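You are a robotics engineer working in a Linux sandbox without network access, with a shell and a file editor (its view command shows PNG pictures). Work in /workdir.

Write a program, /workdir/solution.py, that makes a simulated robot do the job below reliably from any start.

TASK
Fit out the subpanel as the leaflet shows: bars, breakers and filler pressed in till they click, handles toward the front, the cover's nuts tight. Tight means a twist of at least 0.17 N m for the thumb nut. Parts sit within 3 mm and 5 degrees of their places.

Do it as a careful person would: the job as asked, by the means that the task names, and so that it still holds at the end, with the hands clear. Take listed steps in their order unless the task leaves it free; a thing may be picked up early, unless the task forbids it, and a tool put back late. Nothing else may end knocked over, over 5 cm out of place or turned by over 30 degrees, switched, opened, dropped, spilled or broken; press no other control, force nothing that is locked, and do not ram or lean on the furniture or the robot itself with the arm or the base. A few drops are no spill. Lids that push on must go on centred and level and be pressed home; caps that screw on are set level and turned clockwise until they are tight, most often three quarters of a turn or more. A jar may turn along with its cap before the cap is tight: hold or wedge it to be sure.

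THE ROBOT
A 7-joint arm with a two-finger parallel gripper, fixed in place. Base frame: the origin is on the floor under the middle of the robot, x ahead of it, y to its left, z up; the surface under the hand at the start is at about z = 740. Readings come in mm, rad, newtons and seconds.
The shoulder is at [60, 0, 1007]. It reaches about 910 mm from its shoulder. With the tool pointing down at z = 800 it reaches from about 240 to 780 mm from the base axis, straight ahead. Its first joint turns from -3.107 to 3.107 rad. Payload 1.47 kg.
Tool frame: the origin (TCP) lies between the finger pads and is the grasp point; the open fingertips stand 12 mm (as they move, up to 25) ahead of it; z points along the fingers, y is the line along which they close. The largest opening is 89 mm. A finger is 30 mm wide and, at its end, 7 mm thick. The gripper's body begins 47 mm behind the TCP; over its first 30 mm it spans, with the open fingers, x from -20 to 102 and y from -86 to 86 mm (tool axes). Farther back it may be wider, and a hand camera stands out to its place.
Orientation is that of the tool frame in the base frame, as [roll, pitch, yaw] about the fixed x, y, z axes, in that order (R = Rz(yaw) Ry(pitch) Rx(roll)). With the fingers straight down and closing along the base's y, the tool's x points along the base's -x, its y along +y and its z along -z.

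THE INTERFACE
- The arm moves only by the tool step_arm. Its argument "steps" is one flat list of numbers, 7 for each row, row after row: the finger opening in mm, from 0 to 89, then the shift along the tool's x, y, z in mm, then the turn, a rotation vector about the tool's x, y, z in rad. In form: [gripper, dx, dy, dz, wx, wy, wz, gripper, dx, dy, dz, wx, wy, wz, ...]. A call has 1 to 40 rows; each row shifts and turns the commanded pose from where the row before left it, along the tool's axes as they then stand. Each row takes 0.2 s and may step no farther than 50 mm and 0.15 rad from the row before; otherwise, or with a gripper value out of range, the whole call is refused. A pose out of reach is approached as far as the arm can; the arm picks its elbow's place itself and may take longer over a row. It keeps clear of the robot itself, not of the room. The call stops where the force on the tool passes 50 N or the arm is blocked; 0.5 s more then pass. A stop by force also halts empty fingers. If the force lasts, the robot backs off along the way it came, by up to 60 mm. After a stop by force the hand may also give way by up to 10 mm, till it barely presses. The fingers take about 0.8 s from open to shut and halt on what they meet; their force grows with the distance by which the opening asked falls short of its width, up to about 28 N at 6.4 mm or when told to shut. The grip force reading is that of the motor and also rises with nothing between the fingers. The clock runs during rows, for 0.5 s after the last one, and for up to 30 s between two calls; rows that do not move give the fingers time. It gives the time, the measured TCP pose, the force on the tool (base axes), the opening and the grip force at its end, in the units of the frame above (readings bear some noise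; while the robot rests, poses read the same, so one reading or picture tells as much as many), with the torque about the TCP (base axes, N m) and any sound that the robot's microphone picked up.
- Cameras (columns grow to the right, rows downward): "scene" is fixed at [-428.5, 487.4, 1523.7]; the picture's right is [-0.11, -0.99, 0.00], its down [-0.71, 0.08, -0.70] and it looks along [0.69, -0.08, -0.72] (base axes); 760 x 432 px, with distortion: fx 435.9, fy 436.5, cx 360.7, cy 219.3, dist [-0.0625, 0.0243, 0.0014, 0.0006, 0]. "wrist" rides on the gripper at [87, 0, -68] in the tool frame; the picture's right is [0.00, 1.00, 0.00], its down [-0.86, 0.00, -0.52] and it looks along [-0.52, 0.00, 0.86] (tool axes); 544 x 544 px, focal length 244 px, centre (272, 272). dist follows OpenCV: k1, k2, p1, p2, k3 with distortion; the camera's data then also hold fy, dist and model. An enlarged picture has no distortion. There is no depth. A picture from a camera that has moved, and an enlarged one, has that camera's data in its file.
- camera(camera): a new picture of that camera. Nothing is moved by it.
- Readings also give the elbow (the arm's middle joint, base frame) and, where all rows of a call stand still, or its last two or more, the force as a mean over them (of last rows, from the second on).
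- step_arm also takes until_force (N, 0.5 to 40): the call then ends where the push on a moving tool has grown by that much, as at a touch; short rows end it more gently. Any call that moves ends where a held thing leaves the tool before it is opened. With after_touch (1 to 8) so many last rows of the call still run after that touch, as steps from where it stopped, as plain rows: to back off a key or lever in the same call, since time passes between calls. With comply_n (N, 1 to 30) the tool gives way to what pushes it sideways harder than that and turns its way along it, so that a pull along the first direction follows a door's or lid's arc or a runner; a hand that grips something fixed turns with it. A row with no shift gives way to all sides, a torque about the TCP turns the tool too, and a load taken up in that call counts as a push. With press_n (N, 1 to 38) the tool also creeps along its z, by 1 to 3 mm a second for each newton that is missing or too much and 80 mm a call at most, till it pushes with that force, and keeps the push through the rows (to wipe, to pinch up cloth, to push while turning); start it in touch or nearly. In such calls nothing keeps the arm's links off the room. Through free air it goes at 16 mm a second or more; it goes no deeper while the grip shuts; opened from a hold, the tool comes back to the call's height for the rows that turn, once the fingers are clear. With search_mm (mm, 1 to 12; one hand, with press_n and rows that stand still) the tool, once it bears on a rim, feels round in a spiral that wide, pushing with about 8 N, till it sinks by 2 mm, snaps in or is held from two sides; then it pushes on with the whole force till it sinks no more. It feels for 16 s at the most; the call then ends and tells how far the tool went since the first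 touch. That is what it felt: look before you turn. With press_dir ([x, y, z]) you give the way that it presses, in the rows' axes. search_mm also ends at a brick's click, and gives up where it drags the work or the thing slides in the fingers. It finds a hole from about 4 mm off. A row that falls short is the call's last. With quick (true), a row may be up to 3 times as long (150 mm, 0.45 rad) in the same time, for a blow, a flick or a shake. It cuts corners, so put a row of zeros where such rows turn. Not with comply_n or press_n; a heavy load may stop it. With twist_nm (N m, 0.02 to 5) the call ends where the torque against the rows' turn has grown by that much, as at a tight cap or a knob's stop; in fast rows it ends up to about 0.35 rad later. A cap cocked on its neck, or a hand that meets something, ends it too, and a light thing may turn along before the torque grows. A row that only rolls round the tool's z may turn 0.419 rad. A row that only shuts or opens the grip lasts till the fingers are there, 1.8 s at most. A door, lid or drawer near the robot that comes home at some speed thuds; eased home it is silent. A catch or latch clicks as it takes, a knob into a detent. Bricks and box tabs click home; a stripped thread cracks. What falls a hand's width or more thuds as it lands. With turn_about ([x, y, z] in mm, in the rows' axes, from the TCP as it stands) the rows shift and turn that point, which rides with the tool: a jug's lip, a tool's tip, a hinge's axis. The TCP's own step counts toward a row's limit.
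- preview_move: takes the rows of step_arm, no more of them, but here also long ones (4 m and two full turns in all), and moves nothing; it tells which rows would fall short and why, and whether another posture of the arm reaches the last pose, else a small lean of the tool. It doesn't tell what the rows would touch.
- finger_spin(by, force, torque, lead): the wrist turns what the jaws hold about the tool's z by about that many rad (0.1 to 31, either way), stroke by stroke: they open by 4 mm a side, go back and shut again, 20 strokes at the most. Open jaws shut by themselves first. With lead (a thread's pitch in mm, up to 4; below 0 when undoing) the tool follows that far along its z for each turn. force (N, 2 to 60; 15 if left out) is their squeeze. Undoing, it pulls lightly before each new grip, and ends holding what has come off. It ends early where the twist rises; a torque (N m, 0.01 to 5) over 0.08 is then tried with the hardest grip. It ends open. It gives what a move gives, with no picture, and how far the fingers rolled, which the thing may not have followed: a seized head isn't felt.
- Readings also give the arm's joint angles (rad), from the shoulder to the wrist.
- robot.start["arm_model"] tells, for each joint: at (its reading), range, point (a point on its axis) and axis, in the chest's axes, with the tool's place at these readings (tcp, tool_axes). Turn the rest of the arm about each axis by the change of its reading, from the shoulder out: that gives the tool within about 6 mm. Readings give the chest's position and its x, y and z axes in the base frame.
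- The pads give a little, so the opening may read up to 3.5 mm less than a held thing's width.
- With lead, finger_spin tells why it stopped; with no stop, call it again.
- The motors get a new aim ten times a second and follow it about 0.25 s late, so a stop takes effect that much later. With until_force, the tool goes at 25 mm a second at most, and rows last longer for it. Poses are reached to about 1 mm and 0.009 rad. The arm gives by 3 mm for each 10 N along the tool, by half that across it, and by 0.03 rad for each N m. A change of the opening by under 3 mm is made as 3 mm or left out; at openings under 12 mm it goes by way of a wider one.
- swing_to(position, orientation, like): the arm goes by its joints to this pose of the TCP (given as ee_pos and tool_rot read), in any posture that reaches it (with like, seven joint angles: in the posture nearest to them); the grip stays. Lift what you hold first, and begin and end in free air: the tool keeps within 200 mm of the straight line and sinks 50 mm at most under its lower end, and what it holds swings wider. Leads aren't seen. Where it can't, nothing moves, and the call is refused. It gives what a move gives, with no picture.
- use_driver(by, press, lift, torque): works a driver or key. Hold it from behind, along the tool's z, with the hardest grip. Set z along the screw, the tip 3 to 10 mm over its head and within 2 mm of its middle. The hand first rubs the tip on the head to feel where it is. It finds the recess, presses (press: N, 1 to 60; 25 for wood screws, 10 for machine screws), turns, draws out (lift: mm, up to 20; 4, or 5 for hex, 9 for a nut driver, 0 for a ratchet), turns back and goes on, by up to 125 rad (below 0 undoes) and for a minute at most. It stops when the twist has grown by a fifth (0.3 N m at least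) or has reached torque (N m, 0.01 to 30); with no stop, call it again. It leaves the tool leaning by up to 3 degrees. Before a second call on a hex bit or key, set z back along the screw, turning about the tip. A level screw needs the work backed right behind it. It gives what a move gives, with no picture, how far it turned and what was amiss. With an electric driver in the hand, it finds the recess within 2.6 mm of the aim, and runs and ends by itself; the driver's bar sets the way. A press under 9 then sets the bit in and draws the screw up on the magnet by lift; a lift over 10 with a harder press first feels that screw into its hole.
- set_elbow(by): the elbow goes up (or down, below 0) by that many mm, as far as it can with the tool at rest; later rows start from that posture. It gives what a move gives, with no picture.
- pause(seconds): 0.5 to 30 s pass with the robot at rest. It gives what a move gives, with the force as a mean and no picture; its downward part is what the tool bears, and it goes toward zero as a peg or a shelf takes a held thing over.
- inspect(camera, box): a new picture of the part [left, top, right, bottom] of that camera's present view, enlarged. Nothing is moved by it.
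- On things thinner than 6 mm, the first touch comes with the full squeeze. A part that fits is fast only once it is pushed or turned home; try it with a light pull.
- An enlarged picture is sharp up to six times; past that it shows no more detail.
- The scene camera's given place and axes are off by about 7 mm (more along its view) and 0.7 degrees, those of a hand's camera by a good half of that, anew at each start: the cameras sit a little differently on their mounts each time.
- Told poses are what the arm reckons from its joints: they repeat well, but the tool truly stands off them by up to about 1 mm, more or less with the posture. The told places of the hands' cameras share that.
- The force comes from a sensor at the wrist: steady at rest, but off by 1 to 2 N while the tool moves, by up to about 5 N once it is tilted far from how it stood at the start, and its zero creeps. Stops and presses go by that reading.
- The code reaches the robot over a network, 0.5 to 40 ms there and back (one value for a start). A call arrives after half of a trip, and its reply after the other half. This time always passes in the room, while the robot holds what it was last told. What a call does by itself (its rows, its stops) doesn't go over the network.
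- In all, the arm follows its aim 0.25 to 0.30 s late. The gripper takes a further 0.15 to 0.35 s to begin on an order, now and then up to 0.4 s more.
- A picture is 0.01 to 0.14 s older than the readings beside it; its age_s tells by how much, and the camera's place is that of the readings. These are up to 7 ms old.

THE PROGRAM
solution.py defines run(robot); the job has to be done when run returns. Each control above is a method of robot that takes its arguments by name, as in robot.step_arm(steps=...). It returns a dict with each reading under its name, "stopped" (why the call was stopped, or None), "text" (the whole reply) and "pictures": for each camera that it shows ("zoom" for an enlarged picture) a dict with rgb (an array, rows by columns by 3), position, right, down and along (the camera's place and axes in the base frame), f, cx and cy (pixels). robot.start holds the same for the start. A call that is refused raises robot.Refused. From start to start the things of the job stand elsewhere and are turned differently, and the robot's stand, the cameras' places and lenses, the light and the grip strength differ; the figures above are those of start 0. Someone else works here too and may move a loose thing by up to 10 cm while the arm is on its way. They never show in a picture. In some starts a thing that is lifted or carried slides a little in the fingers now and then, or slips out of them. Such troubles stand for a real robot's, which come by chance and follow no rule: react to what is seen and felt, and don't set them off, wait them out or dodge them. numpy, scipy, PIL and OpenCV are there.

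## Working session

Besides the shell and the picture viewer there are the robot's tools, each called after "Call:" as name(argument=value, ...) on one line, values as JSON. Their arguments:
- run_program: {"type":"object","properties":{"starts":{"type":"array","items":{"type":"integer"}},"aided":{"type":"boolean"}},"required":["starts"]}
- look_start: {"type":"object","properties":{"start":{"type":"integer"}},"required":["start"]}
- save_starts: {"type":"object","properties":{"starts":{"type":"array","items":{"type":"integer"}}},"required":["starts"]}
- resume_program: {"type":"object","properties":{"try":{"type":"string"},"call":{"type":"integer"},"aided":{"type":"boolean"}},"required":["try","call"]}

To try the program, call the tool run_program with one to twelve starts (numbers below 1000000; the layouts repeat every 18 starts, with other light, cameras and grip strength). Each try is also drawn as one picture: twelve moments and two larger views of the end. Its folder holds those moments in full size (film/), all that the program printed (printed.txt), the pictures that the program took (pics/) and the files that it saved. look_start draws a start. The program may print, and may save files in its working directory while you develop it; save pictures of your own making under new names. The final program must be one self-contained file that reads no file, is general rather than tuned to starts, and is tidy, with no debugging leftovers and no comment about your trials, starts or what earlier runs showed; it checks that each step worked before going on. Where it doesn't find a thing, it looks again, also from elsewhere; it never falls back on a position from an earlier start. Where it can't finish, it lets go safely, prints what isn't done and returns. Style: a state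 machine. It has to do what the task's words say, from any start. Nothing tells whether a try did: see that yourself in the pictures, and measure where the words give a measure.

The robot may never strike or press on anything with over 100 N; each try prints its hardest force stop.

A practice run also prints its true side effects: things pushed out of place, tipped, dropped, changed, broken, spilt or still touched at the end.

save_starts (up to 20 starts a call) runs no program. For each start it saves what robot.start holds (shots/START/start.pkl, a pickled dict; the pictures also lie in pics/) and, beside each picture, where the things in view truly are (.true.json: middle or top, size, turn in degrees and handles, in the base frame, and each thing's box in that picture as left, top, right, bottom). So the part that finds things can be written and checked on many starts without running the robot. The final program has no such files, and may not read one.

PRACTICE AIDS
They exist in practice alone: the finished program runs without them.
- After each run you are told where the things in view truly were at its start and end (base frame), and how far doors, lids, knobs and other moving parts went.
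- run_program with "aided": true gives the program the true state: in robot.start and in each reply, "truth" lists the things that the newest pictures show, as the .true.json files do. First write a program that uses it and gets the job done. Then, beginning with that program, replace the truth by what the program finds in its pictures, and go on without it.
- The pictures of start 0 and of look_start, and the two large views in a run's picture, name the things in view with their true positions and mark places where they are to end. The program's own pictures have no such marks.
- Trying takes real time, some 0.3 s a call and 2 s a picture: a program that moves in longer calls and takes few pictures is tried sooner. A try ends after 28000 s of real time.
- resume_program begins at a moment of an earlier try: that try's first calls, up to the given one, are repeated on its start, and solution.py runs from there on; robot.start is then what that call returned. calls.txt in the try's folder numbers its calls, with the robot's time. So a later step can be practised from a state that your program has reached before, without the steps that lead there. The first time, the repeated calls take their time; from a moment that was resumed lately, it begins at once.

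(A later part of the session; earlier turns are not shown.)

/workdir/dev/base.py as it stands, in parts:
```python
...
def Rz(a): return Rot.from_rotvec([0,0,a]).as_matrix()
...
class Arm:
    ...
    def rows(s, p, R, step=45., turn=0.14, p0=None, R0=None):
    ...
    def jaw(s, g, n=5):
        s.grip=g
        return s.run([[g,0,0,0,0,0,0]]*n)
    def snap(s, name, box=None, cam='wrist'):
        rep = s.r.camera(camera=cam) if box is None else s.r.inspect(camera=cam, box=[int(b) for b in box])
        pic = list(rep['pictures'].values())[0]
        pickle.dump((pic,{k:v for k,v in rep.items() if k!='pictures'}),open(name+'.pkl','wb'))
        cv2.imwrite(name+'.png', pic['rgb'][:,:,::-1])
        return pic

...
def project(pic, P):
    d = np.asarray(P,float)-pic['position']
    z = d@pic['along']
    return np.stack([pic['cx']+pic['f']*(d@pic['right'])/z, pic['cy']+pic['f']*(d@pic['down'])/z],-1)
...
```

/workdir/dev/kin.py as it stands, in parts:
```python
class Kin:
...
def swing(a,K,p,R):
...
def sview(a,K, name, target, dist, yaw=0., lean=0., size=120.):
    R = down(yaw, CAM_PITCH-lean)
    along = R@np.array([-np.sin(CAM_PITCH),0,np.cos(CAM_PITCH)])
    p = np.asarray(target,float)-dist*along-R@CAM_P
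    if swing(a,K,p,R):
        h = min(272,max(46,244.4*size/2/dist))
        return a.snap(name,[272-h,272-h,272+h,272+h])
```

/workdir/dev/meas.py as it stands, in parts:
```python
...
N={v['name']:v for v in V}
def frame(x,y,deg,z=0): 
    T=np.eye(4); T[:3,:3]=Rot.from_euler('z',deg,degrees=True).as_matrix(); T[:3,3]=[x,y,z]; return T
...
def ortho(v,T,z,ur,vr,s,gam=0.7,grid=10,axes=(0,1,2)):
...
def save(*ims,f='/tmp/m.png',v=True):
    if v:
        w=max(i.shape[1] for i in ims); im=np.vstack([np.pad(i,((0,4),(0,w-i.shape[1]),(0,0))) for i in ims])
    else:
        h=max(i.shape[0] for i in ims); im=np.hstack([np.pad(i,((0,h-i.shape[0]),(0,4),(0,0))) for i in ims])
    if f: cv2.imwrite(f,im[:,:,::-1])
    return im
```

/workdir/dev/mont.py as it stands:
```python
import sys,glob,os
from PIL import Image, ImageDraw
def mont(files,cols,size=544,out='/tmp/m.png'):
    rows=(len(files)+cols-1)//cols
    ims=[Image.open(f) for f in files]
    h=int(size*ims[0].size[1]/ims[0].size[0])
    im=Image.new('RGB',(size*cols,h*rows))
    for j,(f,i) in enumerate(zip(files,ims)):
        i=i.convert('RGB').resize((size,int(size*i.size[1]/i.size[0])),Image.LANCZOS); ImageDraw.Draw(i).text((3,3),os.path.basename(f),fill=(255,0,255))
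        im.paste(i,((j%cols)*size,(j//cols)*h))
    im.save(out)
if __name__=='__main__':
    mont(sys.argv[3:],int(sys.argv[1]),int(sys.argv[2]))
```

View /tmp/m.png

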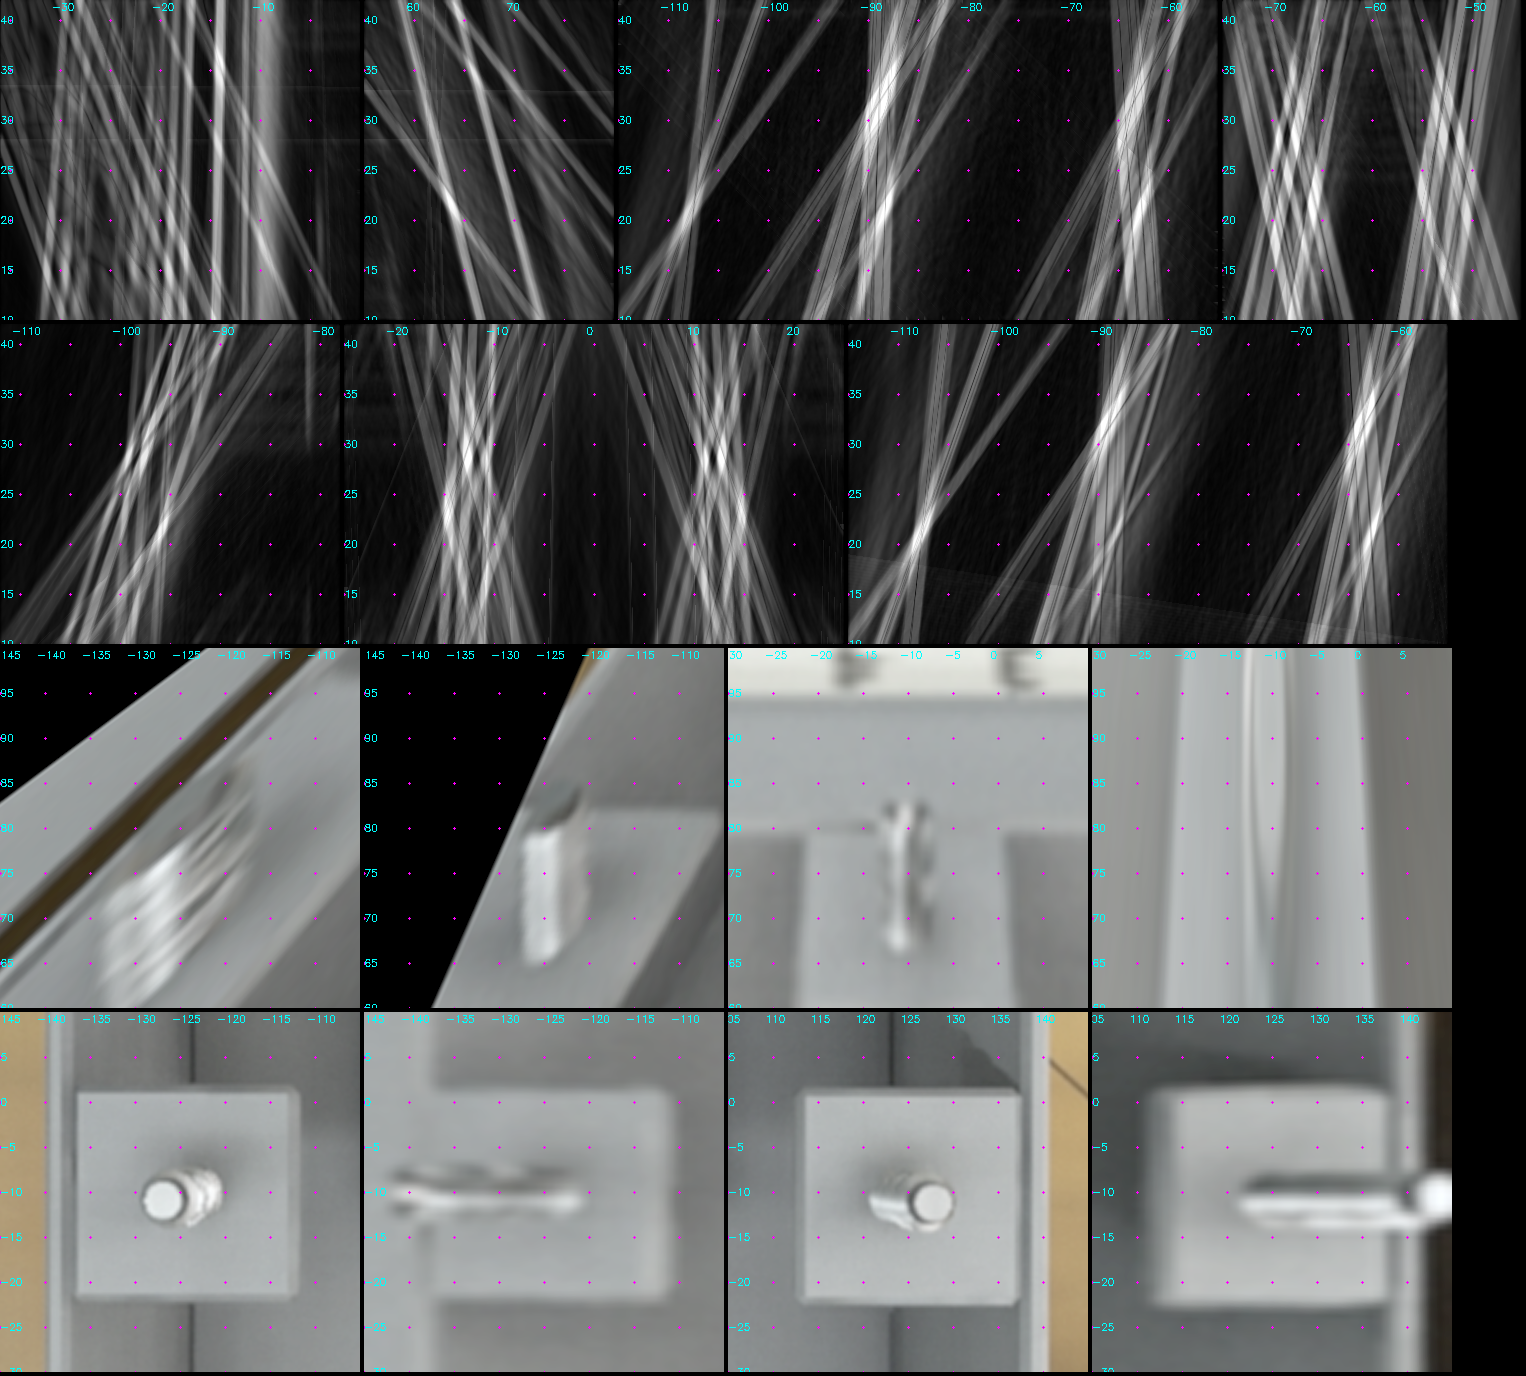

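```bash
cd /workdir && python3 - <<'EOF'
import sys; sys.path.insert(0,'/workdir/dev')
from meas import *
r1=save(ortho(N['gf_top'],frame(308,-377,-45,740),25,(-42,42),(-42,42),8,gam=1.3,grid=5),
  ortho(N['af_top'],frame(392,-185,-93,740),58,(-18,18),(-42,42),8,grid=5),
  ortho(N['f_top'],frame(474,-452,-29,740),6,(-22,22),(-42,42),8,grid=5,gam=.5),
  ortho(N['bar_top'],frame(301,-91,-19+90,740),10,(-14,14),(-42,42),8,grid=5),f=None,v=False)
r2=save(ortho(N['cov_top'],frame(450,295,-180,740),20,(-150,150),(-104,104),3.3,grid=10),
   save(ortho(N['f_obl'],frame(474,-452,-29,740),-12,(-32,32),(-5,30),8,grid=5,gam=.5,axes=(1,2,0)),
   ortho(N['f_obl'],frame(474,-452,-29,740),-3,(-32,32),(-5,30),8,grid=5,gam=.5,axes=(1,2,0)),f=None),f=None,v=False)
save(r1,r2)
EOF
```

```text
(no output)
```

View /tmp/m.png

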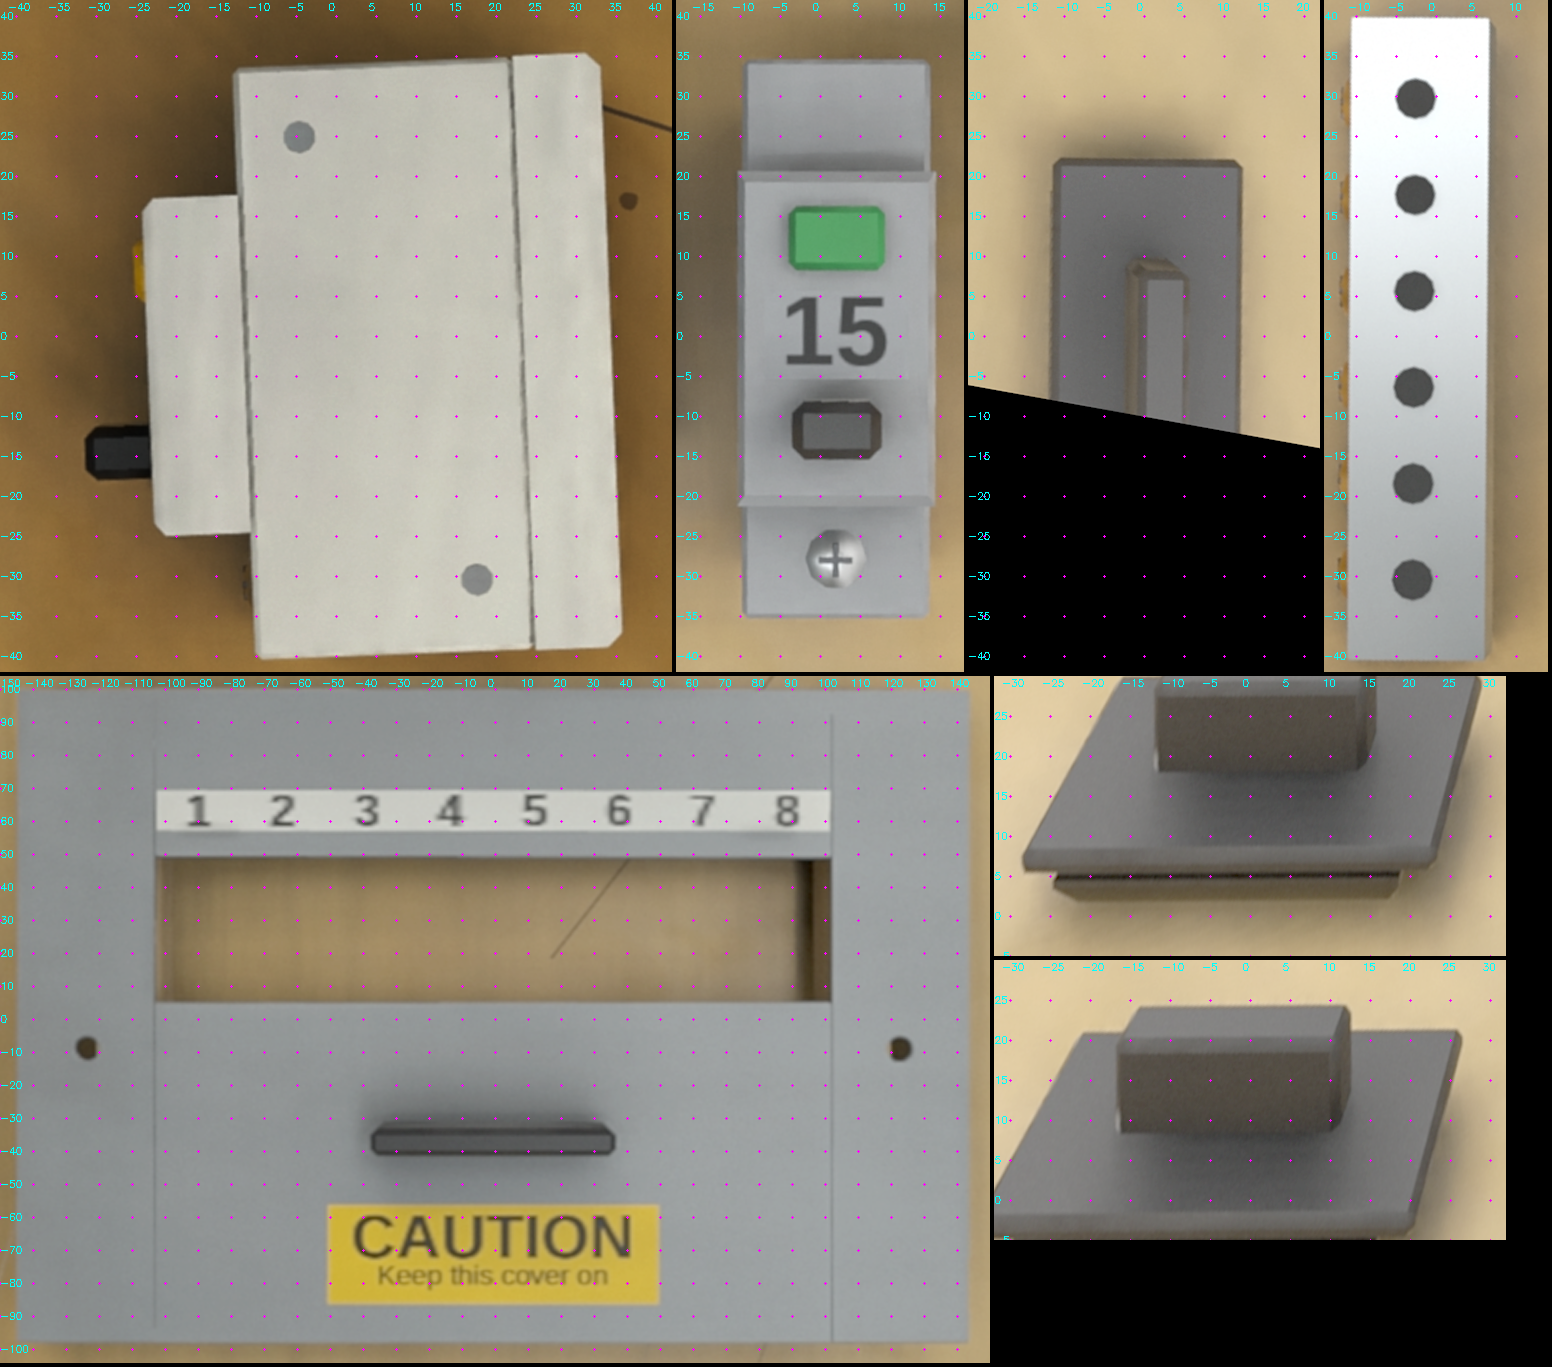

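```bash
cd /workdir && cat > dev/x.py <<'EOF'
def tip(g): return 12+np.sqrt(55**2-(35.465-(88.9-g)/2)**2)-42.04
BOX=np.array([480.5,-1.5,740]); RB=Rz(-np.pi/2)
def B(u,v,z): return BOX+RB@np.array([u,v,z])
def toolR(ydir,tilt=0.):
    y=np.array([ydir[0],ydir[1],0.]); y/=np.linalg.norm(y); z=np.array([0,0,-1.])
    return np.c_[np.cross(y,z),y,z]@Rot.from_rotvec([0,tilt,0]).as_matrix()
def log(a,tag=''):
    r=a.rep
    extra=[l for l in r['text'].split('\n') if l.split(':')[0] not in ('time_s','ee_pos','tool_rot','wrist_force','moment','finger_gap','finger_force','joint angles','elbow','chest position','chest axes',"joints allow a turn about the tool's z of")]
    print(tag,'uvz',np.round(RB.T@(a.p-BOX),1),'F',np.round(RB.T@r['wrist_force'],1),'M',r['moment'],'gap',r['finger_gap'],r['finger_force'],r['stopped'] or '',extra or '',[k for k in r if 'sound' in k] or '')
def go(a,p,R=None,step=45,turn=.14,**kw):
    a.run(a.rows(np.asarray(p,float),a.R if R is None else R,step,turn),**kw)
def pickb(a,K,x,y,deg,off=0.,sgn=1):
    Rp=Rz(np.radians(deg)); p=np.array([x+.3,y-1.7,740+47.5+tip(42)])+Rp[:,0]*off
    R=toolR(sgn*Rp[:,1])
    swing(a,K,p+[0,0,120],R); a.jaw(60,3)
    go(a,p+[0,0,10],R); go(a,p,R,5); log(a,'at'); a.jaw(0,6); log(a,'grip')
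    go(a,p+[0,0,120],R,20); log(a,'lift')
def insb(a,K,u,off=0.,sgn=1,du=0,dv=0,name='x',low=0):
    R=toolR(sgn*RB[:,1]); p=B(u+off+du,26.5+dv,21+47.5+tip(42))
    go(a,p+[0,0,100],R); go(a,p+[0,0,20],R,15); go(a,p+[0,0,20],R); a.snap(name,[136,200,408,472]); log(a,'pre')
    for i in range(26):
        a.run([[a.grip,0,0,1,0,0,0]]); log(a,'  d%d'%i)
        if a.rep['wrist_force'][2]>35 or a.rep['stopped']: break
    a.snap(name+'b',[136,200,408,472])
    a.jaw(52,5); log(a,'open'); go(a,a.p+[0,0,100],R,20); log(a,'up')
EOF
cat > dev/e1.py <<'EOF'
def run(robot):
    a = Arm(robot); K=Kin(robot.start)
    pickb(a,K,462,-240,-93); insb(a,K,-12.7,name='s4')
    print(a.rep.keys())
    pickb(a,K,448,-318,-90,3.5); insb(a,K,12.7,3.5,name='s5',du=1.,dv=1.)
    a.snap('end')
EOF
cat dev/base.py dev/kin.py dev/x.py dev/e1.py > solution.py
```

```text
(no output)
```

Call:
run_program(starts=[1])

```text
start 1: the program ran to its end; ended at 80 s after 79 calls; force stops 0; side effects: none; picture: runs/007_start1/film.png
truly, at the start (base frame, mm): panel cover middle [450.0, 295.0, 769.0], turned -180.0 degrees; terminal bar middle [297.0, 58.0, 745.0], turned 139.0 degrees; terminal bar middle [301.0, -91.0, 745.0], turned -19.0 degrees; double breaker middle [578.0, -372.0, 774.0], turned -68.0 degrees; arc fault breaker middle [392.0, -185.0, 774.0], turned -93.0 degrees; single breaker middle [462.0, -240.0, 774.0], turned -93.0 degrees; ground fault breaker middle [308.0, -377.0, 752.0], turned -45.0 degrees; single breaker middle [448.0, -318.0, 774.0], turned -90.0 degrees; arc fault breaker middle [581.0, -220.0, 752.0], turned -121.0 degrees; filler plate middle [474.0, -452.0, 750.0], turned -29.0 degrees; thumb nut middle [279.0, -208.0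, 747.0], turned -79.0 degrees; thumb nut middle [288.0, -149.0, 747.0], turned -155.0 degrees
truly, at the end (base frame, mm): panel cover middle [450.0, 295.0, 769.0], turned -180.0 degrees; terminal bar middle [297.0, 58.0, 745.0], turned 139.0 degrees; terminal bar middle [301.0, -91.0, 745.0], turned -19.0 degrees; double breaker middle [578.0, -372.0, 774.0], turned -68.0 degrees; arc fault breaker middle [392.0, -185.0, 774.0], turned -93.0 degrees; single breaker middle [506.0, 13.0, 797.0], turned -90.0 degrees; ground fault breaker middle [308.0, -377.0, 752.0], turned -45.0 degrees; single breaker middle [507.0, -13.0, 796.0], turned -90.0 degrees; arc fault breaker middle [581.0, -220.0, 752.0], turned -121.0 degrees; filler plate middle [474.0, -452.0, 750.0], turned -29.0 degrees; thumb nut middle [279.0, -208.0, 747.0], turned -79.0 degrees; thumb nut middle [288.0, -149.0, 747.0], turned -155.0 degrees; subpanel leaflet middle [737.0, 148.0, 873.0], turned -97.0 degrees
7] F [-0.2 -0.5 -1.4] M [-0.03, -0.07, 0.0] gap 42.1 27.5   
  d0 uvz [ 17.3  27.3 111. ] F [-0.2 -0.4 -1.4] M [-0.03, -0.06, 0.0] gap 42.1 27.4   
  d1 uvz [ 17.4  27.4 109.2] F [ 0.4 -0.4 -1.4] M [0.07, -0.07, -0.01] gap 42.1 27.6   
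  d2 uvz [ 17.4  27.4 108.9] F [ 0.4 -0.2 -1.1] M [0.06, -0.03, -0.01] gap 42.1 27.1   
  d3 uvz [ 17.3  27.3 107.5] F [-0.3 -0.2 -1.1] M [-0.04, -0.03, 0.0] gap 42.1 27.7   
  d4 uvz [ 17.3  27.4 107.3] F [ 0.1 -0.  -1.1] M [0.01, -0.01, 0.0] gap 42.1 27.0   
  d5 uvz [ 17.4  27.4 105.3] F [-0.2  0.  -1.3] M [-0.03, 0.0, -0.01] gap 42.1 27.4   
  d6 uvz [ 17.4  27.4 105.1] F [-0.2  0.  -1.1] M [-0.04, 0.0, -0.01] gap 42.1 26.8   
  d7 uvz [ 17.3  27.1 103.3] F [-0.  -0.2 -1.1] M [-0.01, -0.03, -0.01] gap 42.1 26.9   
  d8 uvz [ 17.3  27.1 103.2] F [-0.1 -0.4 -1.2] M [-0.02, -0.06, -0.01] gap 42.1 27.2   
  d9 uvz [ 17.6  26.9 101.3] F [ 0.2 -0.2 -1.2] M [0.03, -0.03, -0.01] gap 42.1 27.1   
  d10 uvz [ 17.5  27.  101.2] F [-0.4 -0.1 -0.6] M [-0.01, -0.02, 0.0] gap 42.1 27.9   
  d11 uvz [17.2 26.9 99.9] F [-0.9 -0.4 -1. ] M [0.06, 0.0, -0.04] gap 42.1 27.7   
  d12 uvz [17.2 27.4 99.1] F [-2.6 -0.3 -0.3] M [0.15, 0.02, -0.05] gap 42.1 27.0   
  d13 uvz [16.7 27.4 97.6] F [-2.4 -1.2 -0.2] M [0.21, 0.06, -0.08] gap 42.1 27.2   
  d14 uvz [16.8 27.4 97.5] F [-2.  -1.1  0.4] M [0.24, 0.11, -0.09] gap 42.1 27.4   
  d15 uvz [16.7 27.2 96.4] F [-2.7 -1.4  0.4] M [0.16, 0.1, -0.08] gap 42.1 26.9   
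  d16 uvz [16.8 27.4 95.1] F [-2.5 -1.6  0.6] M [0.19, 0.1, -0.09] gap 42.1 27.2   
  d17 uvz [16.7 27.3 93.7] F [-2.8 -1.9  0. ] M [0.16, 0.05, -0.09] gap 42.1 26.8   
  d18 uvz [16.7 27.3 93.7] F [-2.7 -2.2  0.6] M [0.18, 0.07, -0.09] gap 42.1 26.9   
  d19 uvz [16.7 27.3 93.3] F [-2.9 -3.7  2.8] M [0.16, 0.05, -0.09] gap 42.1 26.9   
  d20 uvz [16.6 27.3 93.3] F [-2.9 -4.6  4.7] M [0.16, 0.08, -0.1] gap 42.1 27.5   
  d21 uvz [16.6 27.2 93.3] F [-3.1 -6.1  7. ] M [0.14, 0.03, -0.1] gap 42.1 27.3   
  d22 uvz [16.6 27.2 93.2] F [-3.1 -6.8  9.2] M [0.14, 0.1, -0.1] gap 42.1 27.3   
  d23 uvz [16.6 27.1 93.2] F [-3.  -8.2 11.1] M [0.16, 0.07, -0.09] gap 42.1 27.5   
  d24 uvz [16.7 27.1 93.2] F [-3.3 -9.2 13. ] M [0.12, 0.06, -0.1] gap 42.1 27.2   
  d25 uvz [16.6 27.1 93.2] F [ -3.4 -10.2  15.2] M [0.12, 0.08, -0.11] gap 42.1 27.3   
open uvz [16.6 27.  93.3] F [-0.  -0.3  0.2] M [0.01, -0.05, -0.01] gap 52.4 0.0  ['mean force: [-0.63, 0.21, 0.09]'] 
up uvz [ 17.2  26.8 185.9] F [-0.2 -0.3  0.4] M [-0.02, -0.04, -0.01] gap 52.4 0.1
```

```bash
cd /workdir; d=$(ls -d runs/*_start1 | tail -1); head -45 $d/printed.txt | cut -c1-150
```

```text
swing [-0.4 -0.1 -0.1] [-0.54  0.04  0.    2.11 -0.    1.   -2.06] [-0.46  0.04 -0.08  2.11  0.    1.   -2.06] 2.7 None
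at uvz [240.5 -18.1  70.4] F [-0.  -0.5  0.8] M [-0.01, -0.07, 0.0] gap 60.0 0.0   
grip uvz [240.7 -18.1  70.7] F [ 0.1 -0.   0.6] M [0.02, -0.01, 0.0] gap 42.1 27.2  ['mean force: [-0.25, -0.06, 0.56]'] 
lift uvz [239.1 -18.6 191.6] F [-0.1 -0.2 -1.1] M [0.0, -0.03, 0.0] gap 42.1 27.4   
pre uvz [-13.9  27.2 111.1] F [ 0.3 -0.1 -1.2] M [0.04, -0.03, 0.0] gap 42.1 27.8   
  d0 uvz [-13.8  27.2 110.8] F [-0.  -0.1 -1.3] M [-0.01, -0.02, 0.0] gap 42.1 27.7   
  d1 uvz [-13.7  27.2 109.2] F [ 0.1 -0.2 -1. ] M [0.02, -0.03, 0.0] gap 42.1 27.8   
  d2 uvz [-13.7  27.2 108.9] F [ 0.2 -0.1 -1.1] M [0.03, -0.02, 0.0] gap 42.1 27.4   
  d3 uvz [-13.7  27.1 107.2] F [ 0.1 -0.2 -0.9] M [0.02, -0.04, 0.0] gap 42.1 27.4   
  d4 uvz [-13.7  27.  106.8] F [ 0.2 -0.3 -0.9] M [0.03, -0.05, 0.0] gap 42.1 27.8   
  d5 uvz [-13.7  27.  104.9] F [-0.1 -0.1 -1.2] M [-0.03, -0.02, 0.0] gap 42.1 27.8   
  d6 uvz [-13.7  27.  104.6] F [ 0.3 -0.3 -1. ] M [0.04, -0.06, 0.0] gap 42.1 27.4   
  d7 uvz [-13.7  26.6 103.1] F [-0.  -0.5 -1.3] M [-0.01, -0.08, 0.0] gap 42.1 27.4   
  d8 uvz [-13.7  26.5 102.8] F [ 0.1 -0.4 -1.4] M [0.02, -0.06, 0.0] gap 42.1 27.8   
  d9 uvz [-13.4  26.6 101. ] F [ 0.   0.1 -1.2] M [0.0, 0.01, 0.0] gap 42.1 27.8   
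  d10 uvz [-13.4  26.7 100.9] F [-0.3  0.  -1.3] M [-0.04, -0.01, 0.01] gap 42.1 27.9   
  d11 uvz [-13.6  26.4  99. ] F [ 0.2 -0.3 -0.8] M [0.02, -0.05, 0.01] gap 42.1 27.5   
  d12 uvz [-13.6  26.5  98.8] F [ 0.3 -0.1 -0.9] M [-0.02, -0.03, 0.02] gap 42.1 27.5   
  d13 uvz [-13.6  26.4  97.2] F [ 0.3 -0.3 -1.2] M [-0.03, 0.08, 0.02] gap 42.1 27.2   
  d14 uvz [-13.4  26.2  97.1] F [ 0.2 -0.3 -0.7] M [-0.05, 0.02, 0.03] gap 42.1 27.4   
  d15 uvz [-13.2  26.4  95.5] F [ 0.2 -0.6 -1. ] M [-0.02, -0.04, 0.0] gap 42.1 26.7   
  d16 uvz [-13.5  26.6  94.2] F [ 1.1 -1.8 -0.6] M [-0.05, 0.08, 0.0] gap 42.1 27.2   
  d17 uvz [-13.4  26.5  94.2] F [ 0.9 -1.3  0.1] M [-0.01, 0.04, 0.0] gap 42.1 27.7   
  d18 uvz [-13.3  26.5  94.2] F [ 0.3 -1.9  2.4] M [-0.04, -0.02, 0.0] gap 42.1 27.1   
  d19 uvz [-13.3  26.5  94.1] F [ 0.3 -2.2  4.8] M [-0.01, 0.05, 0.0] gap 42.1 27.6   
  d20 uvz [-13.3  26.6  94.1] F [ 0.3 -3.2  6.9] M [-0.02, 0.11, 0.02] gap 42.1 28.3   
  d21 uvz [-13.3  26.7  94.1] F [ 0.5 -4.2  8.8] M [0.02, 0.17, 0.03] gap 42.1 27.7   
  d22 uvz [-13.3  26.7  94. ] F [ 0.4 -5.3 11.1] M [0.01, 0.21, 0.04] gap 42.1 27.4   
  d23 uvz [-13.2  26.8  94. ] F [ 0.5 -6.6 13.2] M [0.01, 0.24, 0.05] gap 42.1 27.6   
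  d24 uvz [-13.2  26.8  94. ] F [ 0.4 -7.3 15.2] M [0.01, 0.33, 0.05] gap 42.1 27.7   
  d25 uvz [-13.3  26.9  94. ] F [ 0.4 -8.6 17.3] M [0.0, 0.34, 0.05] gap 42.1 28.1   
open uvz [-13.3  26.8  94.2] F [-0.  -0.1  0.4] M [-0.01, -0.02, 0.0] gap 52.4 0.0  ['mean force: [-0.23, 0.06, 0.28]'] 
up uvz [-13.8  26.  185.8] F [-0.1 -0.3 -0.3] M [-0.02, -0.05, 0.0] gap 52.4 0.0   
dict_keys(['stopped', 'text', 'time_s', 'ee_pos', 'tool_rot', 'wrist_force', 'moment', 'finger_gap', 'finger_force', 'joint angles', 'elbow', "joints 
swing [-0.7 -0.4 -0. ] [-0.69  0.15  0.    1.96 -0.    1.03 -2.27] [-0.6   0.15 -0.1   1.96  0.02  1.03 -2.28] 42.7 None
at uvz [321.3 -32.7  71.3] F [0.2 0.1 0.4] M [0.04, 0.02, 0.0] gap 60.5 0.0   
grip uvz [321.4 -33.   71.2] F [-0.1  0.2  0.1] M [0.0, -0.01, 0.0] gap 42.1 27.2  ['mean force: [-0.06, -0.05, 0.24]'] 
lift uvz [321.5 -32.2 191. ] F [-0.  -0.3 -1.5] M [0.0, -0.05, -0.01] gap 42.1 26.8   
pre uvz [ 17.5  27.6 111.7] F [-0.2 -0.5 -1.4] M [-0.03, -0.07, 0.0] gap 42.1 27.5   
  d0 uvz [ 17.3  27.3 111. ] F [-0.2 -0.4 -1.4] M [-0.03, -0.06, 0.0] gap 42.1 27.4   
  d1 uvz [ 17.4  27.4 109.2] F [ 0.4 -0.4 -1.4] M [0.07, -0.07, -0.01] gap 42.1 27.6   
  d2 uvz [ 17.4  27.4 108.9] F [ 0.4 -0.2 -1.1] M [0.06, -0.03, -0.01] gap 42.1 27.1   
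  d3 uvz [ 17.3  27.3 107.5] F [-0.3 -0.2 -1.1] M [-0.04, -0.03, 0.0] gap 42.1 27.7   
  d4 uvz [ 17.3  27.4 107.3] F [ 0.1 -0.  -1.1] M [0.01, -0.01, 0.0] gap 42.1 27.0   
  d5 uvz [ 17.4  27.4 105.3] F [-0.2  0.  -1.3] M [-0.03, 0.0, -0.01] gap 42.1 27.4   
```

```bash
cd /workdir && cat >> dev/x.py <<'EOF'
def still(a,n,**kw): return a.run([[a.grip,0,0,0,0,0,0]]*n,**kw)
def insb(a,K,u,off=0.,sgn=1,du=0,dv=0,name='x',low=0):
    R=toolR(sgn*RB[:,1]); p=B(u+off+du,26.5+dv,21+47.5+tip(42))
    go(a,p+[0,0,100],R); go(a,p+[0,0,20],R,15); go(a,p+[0,0,20],R); log(a,'pre')
    go(a,p-[0,0,3],R,2,until_force=6); log(a,'touch')
    for f in (15,20,25,30,36):
        still(a,8,press_n=f); log(a,'press%d'%f)
    still(a,3); log(a,'still')
    go(a,a.p+[0,0,10],a.R,2,until_force=6); log(a,'pull')
    a.jaw(52,5); log(a,'open'); go(a,a.p+[0,0,100],R,20); log(a,'up')
EOF
cat > dev/e1.py <<'EOF'
def run(robot):
    a = Arm(robot); K=Kin(robot.start)
    pickb(a,K,462,-240,-93); insb(a,K,-12.7,name='s4')
    print(list(a.rep.keys()))
    pickb(a,K,448,-318,-90,-3.5); insb(a,K,38.1,-3.5,name='s6',du=2.,dv=2.)
    pickb(a,K,392,-185,-93,0); insb(a,K,12.7,0,name='s5')
EOF
cat dev/base.py dev/kin.py dev/x.py dev/e1.py > solution.py
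```

```text
(no output)
```

Call:
run_program(starts=[1])

```text
start 1: the program ran to its end; ended at 105 s after 57 calls; force stops 0; side effects: none; picture: runs/008_start1/film.png
truly, at the start (base frame, mm): panel cover middle [450.0, 295.0, 769.0], turned -180.0 degrees; terminal bar middle [297.0, 58.0, 745.0], turned 139.0 degrees; terminal bar middle [301.0, -91.0, 745.0], turned -19.0 degrees; double breaker middle [578.0, -372.0, 774.0], turned -68.0 degrees; arc fault breaker middle [392.0, -185.0, 774.0], turned -93.0 degrees; single breaker middle [462.0, -240.0, 774.0], turned -93.0 degrees; ground fault breaker middle [308.0, -377.0, 752.0], turned -45.0 degrees; single breaker middle [448.0, -318.0, 774.0], turned -90.0 degrees; arc fault breaker middle [581.0, -220.0, 752.0], turned -121.0 degrees; filler plate middle [474.0, -452.0, 750.0], turned -29.0 degrees; thumb nut middle [279.0, -208.0, 747.0], turned -79.0 degrees; thumb nut middle [288.0, -149.0, 747.0], turned -155.0 degrees
truly, at the end (base frame, mm): panel cover middle [450.0, 295.0, 769.0], turned -180.0 degrees; terminal bar middle [297.0, 58.0, 745.0], turned 139.0 degrees; terminal bar middle [301.0, -91.0, 745.0], turned -19.0 degrees; double breaker middle [578.0, -372.0, 774.0], turned -68.0 degrees; arc fault breaker middle [506.0, -12.0, 796.0], turned -90.0 degrees; single breaker middle [506.0, 13.0, 796.0], turned -90.0 degrees; ground fault breaker middle [308.0, -377.0, 752.0], turned -45.0 degrees; single breaker middle [506.0, -38.0, 796.0], turned -90.0 degrees; arc fault breaker middle [581.0, -220.0, 752.0], turned -121.0 degrees; filler plate middle [474.0, -452.0, 750.0], turned -29.0 degrees; thumb nut middle [279.0, -208.0, 747.0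], turned -79.0 degrees; thumb nut middle [288.0, -149.0, 747.0], turned -155.0 degrees; subpanel leaflet middle [737.0, 148.0, 873.0], turned -97.0 degrees
along as the tool got"] 
open uvz [ 36.2  27.5 100.9] F [-0.1 -0.1 -0.2] M [-0.01, -0.01, -0.01] gap 52.4 0.1  ['mean force: [-0.17, 0.06, -0.14]'] 
up uvz [ 36.3  28.1 200.8] F [-0.5  0.1 -0.1] M [-0.08, 0.01, -0.01] gap 52.4 0.1   
swing [ 0.4  0.6 -0.3] [-0.51 -0.25  0.    2.41 -0.    0.98 -2.03] [-0.5  -0.25 -0.01  2.41 -0.    0.98 -2.02] 73.2 None
at uvz [185.1 -88.   70.9] F [-0.  -0.4 -0.1] M [0.01, -0.06, -0.01] gap 60.5 0.0   
grip uvz [185.2 -87.8  71.2] F [-0.2 -0.3 -0.3] M [-0.01, -0.07, -0.01] gap 42.1 27.5  ['mean force: [-0.31, 0.19, -0.03]'] 
lift uvz [184.6 -89.  191.4] F [ 0.2 -0.1 -1.8] M [0.03, -0.01, -0.01] gap 42.1 27.7   
pre uvz [ 12.7  26.6 112.2] F [-0.  -0.5 -2. ] M [0.0, -0.07, -0.01] gap 42.1 27.5   
touch uvz [ 12.6  27.2 103.3] F [-0.5 -0.7  0.2] M [-0.08, 0.01, -0.01] gap 42.1 27.7 stopped in row 8: the force on the tool changed by as much as was asked; the commanded pose now lies on the row's line, as far along as the tool got ["stopped in row 8: the force on the tool changed by as much as was asked; the commanded pose now lies on the row's line, as far along as the tool got"] 
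press15 uvz [ 11.9  27.2 102.3] F [-0.8 -6.3 14.6] M [-0.19, 0.47, -0.09] gap 42.1 27.9  ['mean force: [-5.05, 1.2, 12.24]'] 
press20 uvz [ 12.3  27.4 101.8] F [ 0.1 -7.8 18.4] M [0.05, 0.6, 0.0] gap 42.1 28.1  ['mean force: [-7.29, 0.37, 17.78]', 'heard: snap'] 
press25 uvz [ 12.3  27.4 101.8] F [-1.  -9.1 24.1] M [0.04, 0.73, -0.02] gap 42.1 28.1  ['mean force: [-8.78, 0.9, 23.26]'] 
press30 uvz [ 12.5  27.3 101.6] F [ -1.2 -10.8  28.4] M [0.03, 0.88, -0.02] gap 42.1 27.6  ['mean force: [-10.77, 1.0, 28.07]'] 
press36 uvz [ 12.5  27.4 101.5] F [ -1.1 -13.4  34.4] M [0.05, 1.05, -0.02] gap 42.1 27.7  ['mean force: [-13.28, 1.07, 33.96]'] 
still uvz [ 12.5  27.4 101.5] F [ -1.1 -13.3  34.3] M [0.06, 1.07, -0.03] gap 42.1 27.6  ['mean force: [-13.42, 1.09, 34.19]'] 
pull uvz [ 12.4  26.7 101.3] F [-0.3 -1.6  1.3] M [-0.05, 0.07, -0.02] gap 42.1 27.3 stopped in row 2: the force on the tool changed by as much as was asked; the commanded pose now lies on the row's line, as far along as the tool got ["stopped in row 2: the force on the tool changed by as much as was asked; the commanded pose now lies on the row's line, as far along as the tool got"] 
open uvz [ 12.4  26.6 101.3] F [-0.  -0.2  0.5] M [0.01, -0.03, -0.01] gap 51.5 0.1  ['mean force: [-0.36, -0.08, 0.33]'] 
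up uvz [ 12.5  26.8 201.6] F [ 0.1 -0.2  0.3] M [0.02, -0.02, -0.01] gap 51.5 0.0
```

```bash
cd /workdir; d=$(ls -d runs/*_start1 | tail -1); head -24 $d/printed.txt | cut -c1-330
```

```text
swing [-0.4 -0.1 -0.1] [-0.54  0.04  0.    2.11 -0.    1.   -2.06] [-0.46  0.04 -0.08  2.11  0.    1.   -2.06] 2.7 None
at uvz [240.5 -18.1  70.4] F [-0.  -0.5  0.8] M [-0.01, -0.07, 0.0] gap 60.0 0.0   
grip uvz [240.7 -18.1  70.7] F [ 0.1 -0.   0.6] M [0.02, -0.01, 0.0] gap 42.1 27.2  ['mean force: [-0.25, -0.06, 0.56]'] 
lift uvz [239.1 -18.6 191.6] F [-0.1 -0.2 -1.1] M [0.0, -0.03, 0.0] gap 42.1 27.4   
pre uvz [-13.9  27.2 111.1] F [ 0.3 -0.1 -1.2] M [0.04, -0.03, 0.0] gap 42.1 27.8   
touch uvz [-13.1  26.   94.2] F [-0.2 -0.2  0.6] M [0.01, 0.06, 0.0] gap 42.1 27.7 stopped in row 12: the force on the tool changed by as much as was asked; the commanded pose now lies on the row's line, as far along as the tool got ["stopped in row 12: the force on the tool changed by as much as was asked; the commanded pose no
press15 uvz [-13.   26.5  93.9] F [-0.8 -5.  13.9] M [0.04, 0.28, -0.03] gap 42.1 27.5  ['mean force: [-4.96, 0.44, 12.45]'] 
press20 uvz [-13.1  26.4  93. ] F [ -0.1 -10.2  20.6] M [0.05, 0.43, -0.03] gap 42.1 27.2  ['mean force: [-7.75, 0.75, 18.1]', 'heard: snap'] 
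press25 uvz [-13.   26.4  93. ] F [ -0.  -12.6  25. ] M [0.05, 0.43, -0.02] gap 42.1 27.4  ['mean force: [-11.66, 0.04, 23.72]'] 
press30 uvz [-13.1  26.4  93. ] F [  0.3 -14.7  29. ] M [0.08, 0.49, -0.04] gap 42.1 26.8  ['mean force: [-14.45, -0.12, 28.61]'] 
press36 uvz [-13.2  26.6  92.2] F [ -0.1 -17.4  35.4] M [0.02, 0.57, -0.1] gap 42.1 27.7  ['mean force: [-17.21, 0.0, 34.15]'] 
still uvz [-13.3  26.6  92.2] F [  0.1 -17.8  35.4] M [0.04, 0.58, -0.1] gap 42.1 28.0  ['mean force: [-17.76, -0.01, 35.34]'] 
pull uvz [-13.2  26.4  92.3] F [-0.3 -0.4  0.7] M [-0.03, -0.03, 0.0] gap 42.1 28.0 stopped in row 2: the force on the tool changed by as much as was asked; the commanded pose now lies on the row's line, as far along as the tool got ["stopped in row 2: the force on the tool changed by as much as was asked; the commanded pose now
open uvz [-13.2  26.4  92.2] F [-0.  -0.1  0.1] M [0.0, -0.02, -0.01] gap 52.4 0.1  ['mean force: [-0.17, 0.06, 0.09]'] 
up uvz [-13.   25.2 192.3] F [ 0.1  0.1 -0.1] M [0.01, 0.01, -0.01] gap 52.4 0.0   
['stopped', 'text', 'time_s', 'ee_pos', 'tool_rot', 'wrist_force', 'moment', 'finger_gap', 'finger_force', 'joint angles', 'elbow', "joints allow a turn about the tool's z of", 'chest position', 'chest axes', 'pictures']
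swing [ 0.6  0.8 -0. ] [-0.68  0.14  0.    1.98 -0.    1.02 -2.25] [-0.58  0.14 -0.1   1.98  0.01  1.02 -2.26] 38.4 None
at uvz [314.  -32.5  70.6] F [ 0.1  0.1 -0.1] M [0.02, 0.0, 0.0] gap 60.5 0.1   
grip uvz [314.4 -32.3  70.8] F [ 0.1 -0.2  0.3] M [0.0, -0.05, 0.0] gap 42.1 27.9  ['mean force: [-0.14, 0.03, 0.28]'] 
lift uvz [315.2 -32.8 191.6] F [-0.3 -0.5 -1.2] M [-0.03, -0.07, -0.01] gap 42.1 27.5   
pre uvz [ 35.7  28.7 112.2] F [-0.3 -0.1 -0.9] M [-0.04, -0.01, 0.0] gap 42.1 27.6   
touch uvz [ 36.4  28.1 102.3] F [-0.3 -0.2  0.1] M [0.03, 0.03, 0.0] gap 42.1 28.4 stopped in row 8: the force on the tool changed by as much as was asked; the commanded pose now lies on the row's line, as far along as the tool got ["stopped in row 8: the force on the tool changed by as much as was asked; the commanded pose now 
press15 uvz [ 36.6  28.  102.2] F [-2.  -8.1 13.3] M [0.14, 0.08, -0.02] gap 42.1 27.8  ['mean force: [-7.47, 1.36, 12.64]'] 
press20 uvz [ 36.5  28.  102.1] F [ -2.5 -11.1  19.4] M [0.15, 0.18, -0.02] gap 42.1 27.9  ['mean force: [-10.82, 2.22, 18.68]'] 
```

```bash
cd /workdir; d=$(ls -d runs/*_start1 | tail -1); sed -n 25,29p $d/printed.txt | cut -c1-160
sed -i "s/r\['stopped'\] or '',extra or '',\[k for k in r if 'sound' in k\] or ''/(r['stopped'] or '')[:60],[e[:200] for e in extra if not e.startswith(('stopped','mean'))] or ''/" dev/x.py
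```

```text
press25 uvz [ 36.6  27.9 101.9] F [ -2.6 -13.3  23.5] M [0.13, 0.22, -0.1] gap 42.1 27.4  ['mean force: [-13.15, 2.5, 23.22]'] 
press30 uvz [ 36.6  27.9 101.5] F [ -2.5 -17.2  28.4] M [0.07, 0.31, -0.14] gap 42.1 28.1  ['mean force: [-17.07, 2.24, 28.47]'] 
press36 uvz [ 36.6  27.8 101.3] F [ -2.5 -20.4  34.5] M [0.13, 0.35, -0.17] gap 42.1 27.5  ['mean force: [-20.17, 2.51, 34.32]'] 
still uvz [ 36.6  27.8 101.3] F [ -2.5 -20.2  34.3] M [0.13, 0.38, -0.17] gap 42.1 27.4  ['mean force: [-20.34, 2.57, 34.55]'] 
pull uvz [ 36.3  27.7 101. ] F [-0.6 -4.1  3.1] M [0.07, 0.08, -0.02] gap 42.1 27.8 stopped in row 2: the force on the tool changed by as much as was asked; the
```

```bash
cd /workdir && cat >> dev/x.py <<'EOF'
def lean(s,th):
    """camera side toward s; hand leaning toward s by th (camera down when th>0)"""
    s=np.array([s[0],s[1],0.]); s/=np.linalg.norm(s); z=np.array([0,0,-1.])
    zz=z*np.cos(th)-s*np.sin(th); xx=s*np.cos(th)+z*np.sin(th)
    return np.c_[xx,np.cross(zz,xx),zz]
def scene(a,name,p,w=50):
    sc=a.r.start['pictures']['scene']; u=project(sc,p)
    a.snap(name,[u[0]-w*1.76,u[1]-w,u[0]+w*1.76,u[1]+w],'scene')
EOF
cat > dev/e1.py <<'EOF'
def run(robot):
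    a = Arm(robot); K=Kin(robot.start)
    s=np.array([0,-1.,0])
    swing(a,K,[300,-25,850],lean(s,0))
    for g,th in ((20,0),(80,0),(80,15),(80,-30),(80,-57)):
        R=lean(s,np.radians(th)); a.jaw(g,5)
        low=max((R@[x,0,tip(g)])[2]*-1 for x in (-15,15))
        p=np.array([295,-25,740+low])
        go(a,p+[0,0,25],R); go(a,p+[0,0,5],R); go(a,p-[0,0,6],R,1,until_force=3); print(g,th,'low',round(a.p[2]-p[2],1),a.rep['wrist_force'],a.rep['stopped'][:20])
        if th==-57: scene(a,'t57',p+[0,60,40],70)
        go(a,p+[0,0,25],R)
    go(a,[295,-25,850],lean(s,0))
    s=np.array([np.cos(np.radians(251)),np.sin(np.radians(251)),0]); c=np.array([300.3,-92.9,745])
    t1,t2=np.radians(15),np.radians(57)
    R=lean(s,t1); a.jaw(89,3)
    corner=c+s*(-8+27)+[0,0,-5+1.]
    p=corner-R@[15,0,tip(80)]
    go(a,p+[0,0,60],R); go(a,p+[0,0,8],R,20); a.snap('pre',[136,200,408,472]); go(a,p,R,2); log(a,'at'); a.jaw(0,5); log(a,'grip')
    hold=a.R.T@(c-a.p); print(hold)
    go(a,p+[0,0,50],R,10); log(a,'lift'); a.snap('held',[136,200,408,472])
    R2=lean([0,-1,0],-t2)
    p2=np.array([295,-40,749.])-R2@hold
    go(a,p2+[0,0,40],R2); go(a,p2+[0,0,6],R2,10); a.snap('held2',[136,200,408,472]); go(a,p2-[0,0,6],R2,1,until_force=3); log(a,'down'); print(a.p-p2)
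    a.jaw(89,5); log(a,'open'); a.snap('rel',[136,200,408,472])
    go(a,a.p+[0,0,60],R2,10)
    sview(a,K,'after',[295,-40,750],220,np.pi,0,120)
EOF
cat dev/base.py dev/kin.py dev/x.py dev/e1.py > solution.py
```

```text
(no output)
```

Call:
run_program(starts=[1])

```text
start 1: the program ran to its end; ended at 59 s after 43 calls; force stops 0; side effects: none; picture: runs/009_start1/film.png
truly, at the start (base frame, mm): panel cover middle [450.0, 295.0, 769.0], turned -180.0 degrees; terminal bar middle [297.0, 58.0, 745.0], turned 139.0 degrees; terminal bar middle [301.0, -91.0, 745.0], turned -19.0 degrees; double breaker middle [578.0, -372.0, 774.0], turned -68.0 degrees; arc fault breaker middle [392.0, -185.0, 774.0], turned -93.0 degrees; single breaker middle [462.0, -240.0, 774.0], turned -93.0 degrees; ground fault breaker middle [308.0, -377.0, 752.0], turned -45.0 degrees; single breaker middle [448.0, -318.0, 774.0], turned -90.0 degrees; arc fault breaker middle [581.0, -220.0, 752.0], turned -121.0 degrees; filler plate middle [474.0, -452.0, 750.0], turned -29.0 degrees; thumb nut middle [279.0, -208.0, 747.0], turned -79.0 degrees; thumb nut middle [288.0, -149.0, 747.0], turned -155.0 degrees
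truly, at the end (base frame, mm): panel cover middle [450.0, 295.0, 769.0], turned -180.0 degrees; terminal bar middle [297.0, 58.0, 745.0], turned 139.0 degrees; terminal bar middle [295.0, -37.0, 749.0], turned 1.0 degrees; double breaker middle [578.0, -372.0, 774.0], turned -68.0 degrees; arc fault breaker middle [392.0, -185.0, 774.0], turned -93.0 degrees; single breaker middle [462.0, -240.0, 774.0], turned -93.0 degrees; ground fault breaker middle [308.0, -377.0, 752.0], turned -45.0 degrees; single breaker middle [448.0, -318.0, 774.0], turned -90.0 degrees; arc fault breaker middle [581.0, -220.0, 752.0], turned -121.0 degrees; filler plate middle [474.0, -452.0, 750.0], turned -29.0 degrees; thumb nut middle [279.0, -208.0, 747.0], turned -79.0 degrees; thumb nut middle [288.0, -149.0, 747.0], turned -155.0 degrees
swing [-0.5  0.  -0.2] [-0.1  -0.67  0.    2.98 -0.    0.83  1.47] [-0.1  -0.67  0.    2.98  0.    0.83  1.46] 5.3 None
20 0 low 0.5 [-0.1, -0.1, 0.3] stopped in row 7: th
80 0 low 0.8 [-0.6, 0.2, 1.2] stopped in row 7: th
80 15 low 0.8 [-0.9, -0.3, 1.4] stopped in row 6: th
80 -30 low 0.5 [0.8, 0.2, 0.6] stopped in row 7: th
80 -57 low -0.2 [0.6, 0.7, 1.1] stopped in row 8: th
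at uvz [  99.  -183.    20.1] F [ 0.1 -0.8  0.1] M [0.01, -0.11, -0.03] gap 88.3 0.1  
grip uvz [  98.9 -182.3   20.7] F [-0.3 -1.3  4. ] M [0.07, -0.03, -0.01] gap 80.0 27.9  
[-3.51254636  0.38354932 17.16580636]
lift uvz [  99.  -183.1   69.2] F [-0.1  0.  -0.1] M [-0.02, 0.0, -0.01] gap 80.0 27.7  
down uvz [  26.9 -185.    22.3] F [-0.6  1.5  0.8] M [-0.06, 0.14, -0.19] gap 80.0 27.8 stopped in row 8: the force on the tool changed by as much a 
[ 0.11645068 -0.88338671  1.00496254]
open uvz [  26.9 -185.1   22.3] F [-0.6  1.3 -0.2] M [-0.06, 0.09, -0.18] gap 88.8 0.0  
no ik [255.85635586 -40.         866.74897035]
```

```bash
cd /workdir; d=$(ls -d runs/*_start1 | tail -1); cd $d; python3 /workdir/dev/mont.py 3 400 pre.png held.png held2.png rel.png after.png t57.png
```

```text
Traceback (most recent call last):
  File "/workdir/dev/mont.py", line 13, in <module>
    mont(sys.argv[3:],int(sys.argv[1]),int(sys.argv[2]))
    ~~~~^^^^^^^^^^^^^^^^^^^^^^^^^^^^^^^^^^^^^^^^^^^^^^^^
  File "/workdir/dev/mont.py", line 5, in mont
    ims=[Image.open(f) for f in files]
         ~~~~~~~~~~^^^
FileNotFoundError: [Errno 2] No such file or directory: 'after.png'
```

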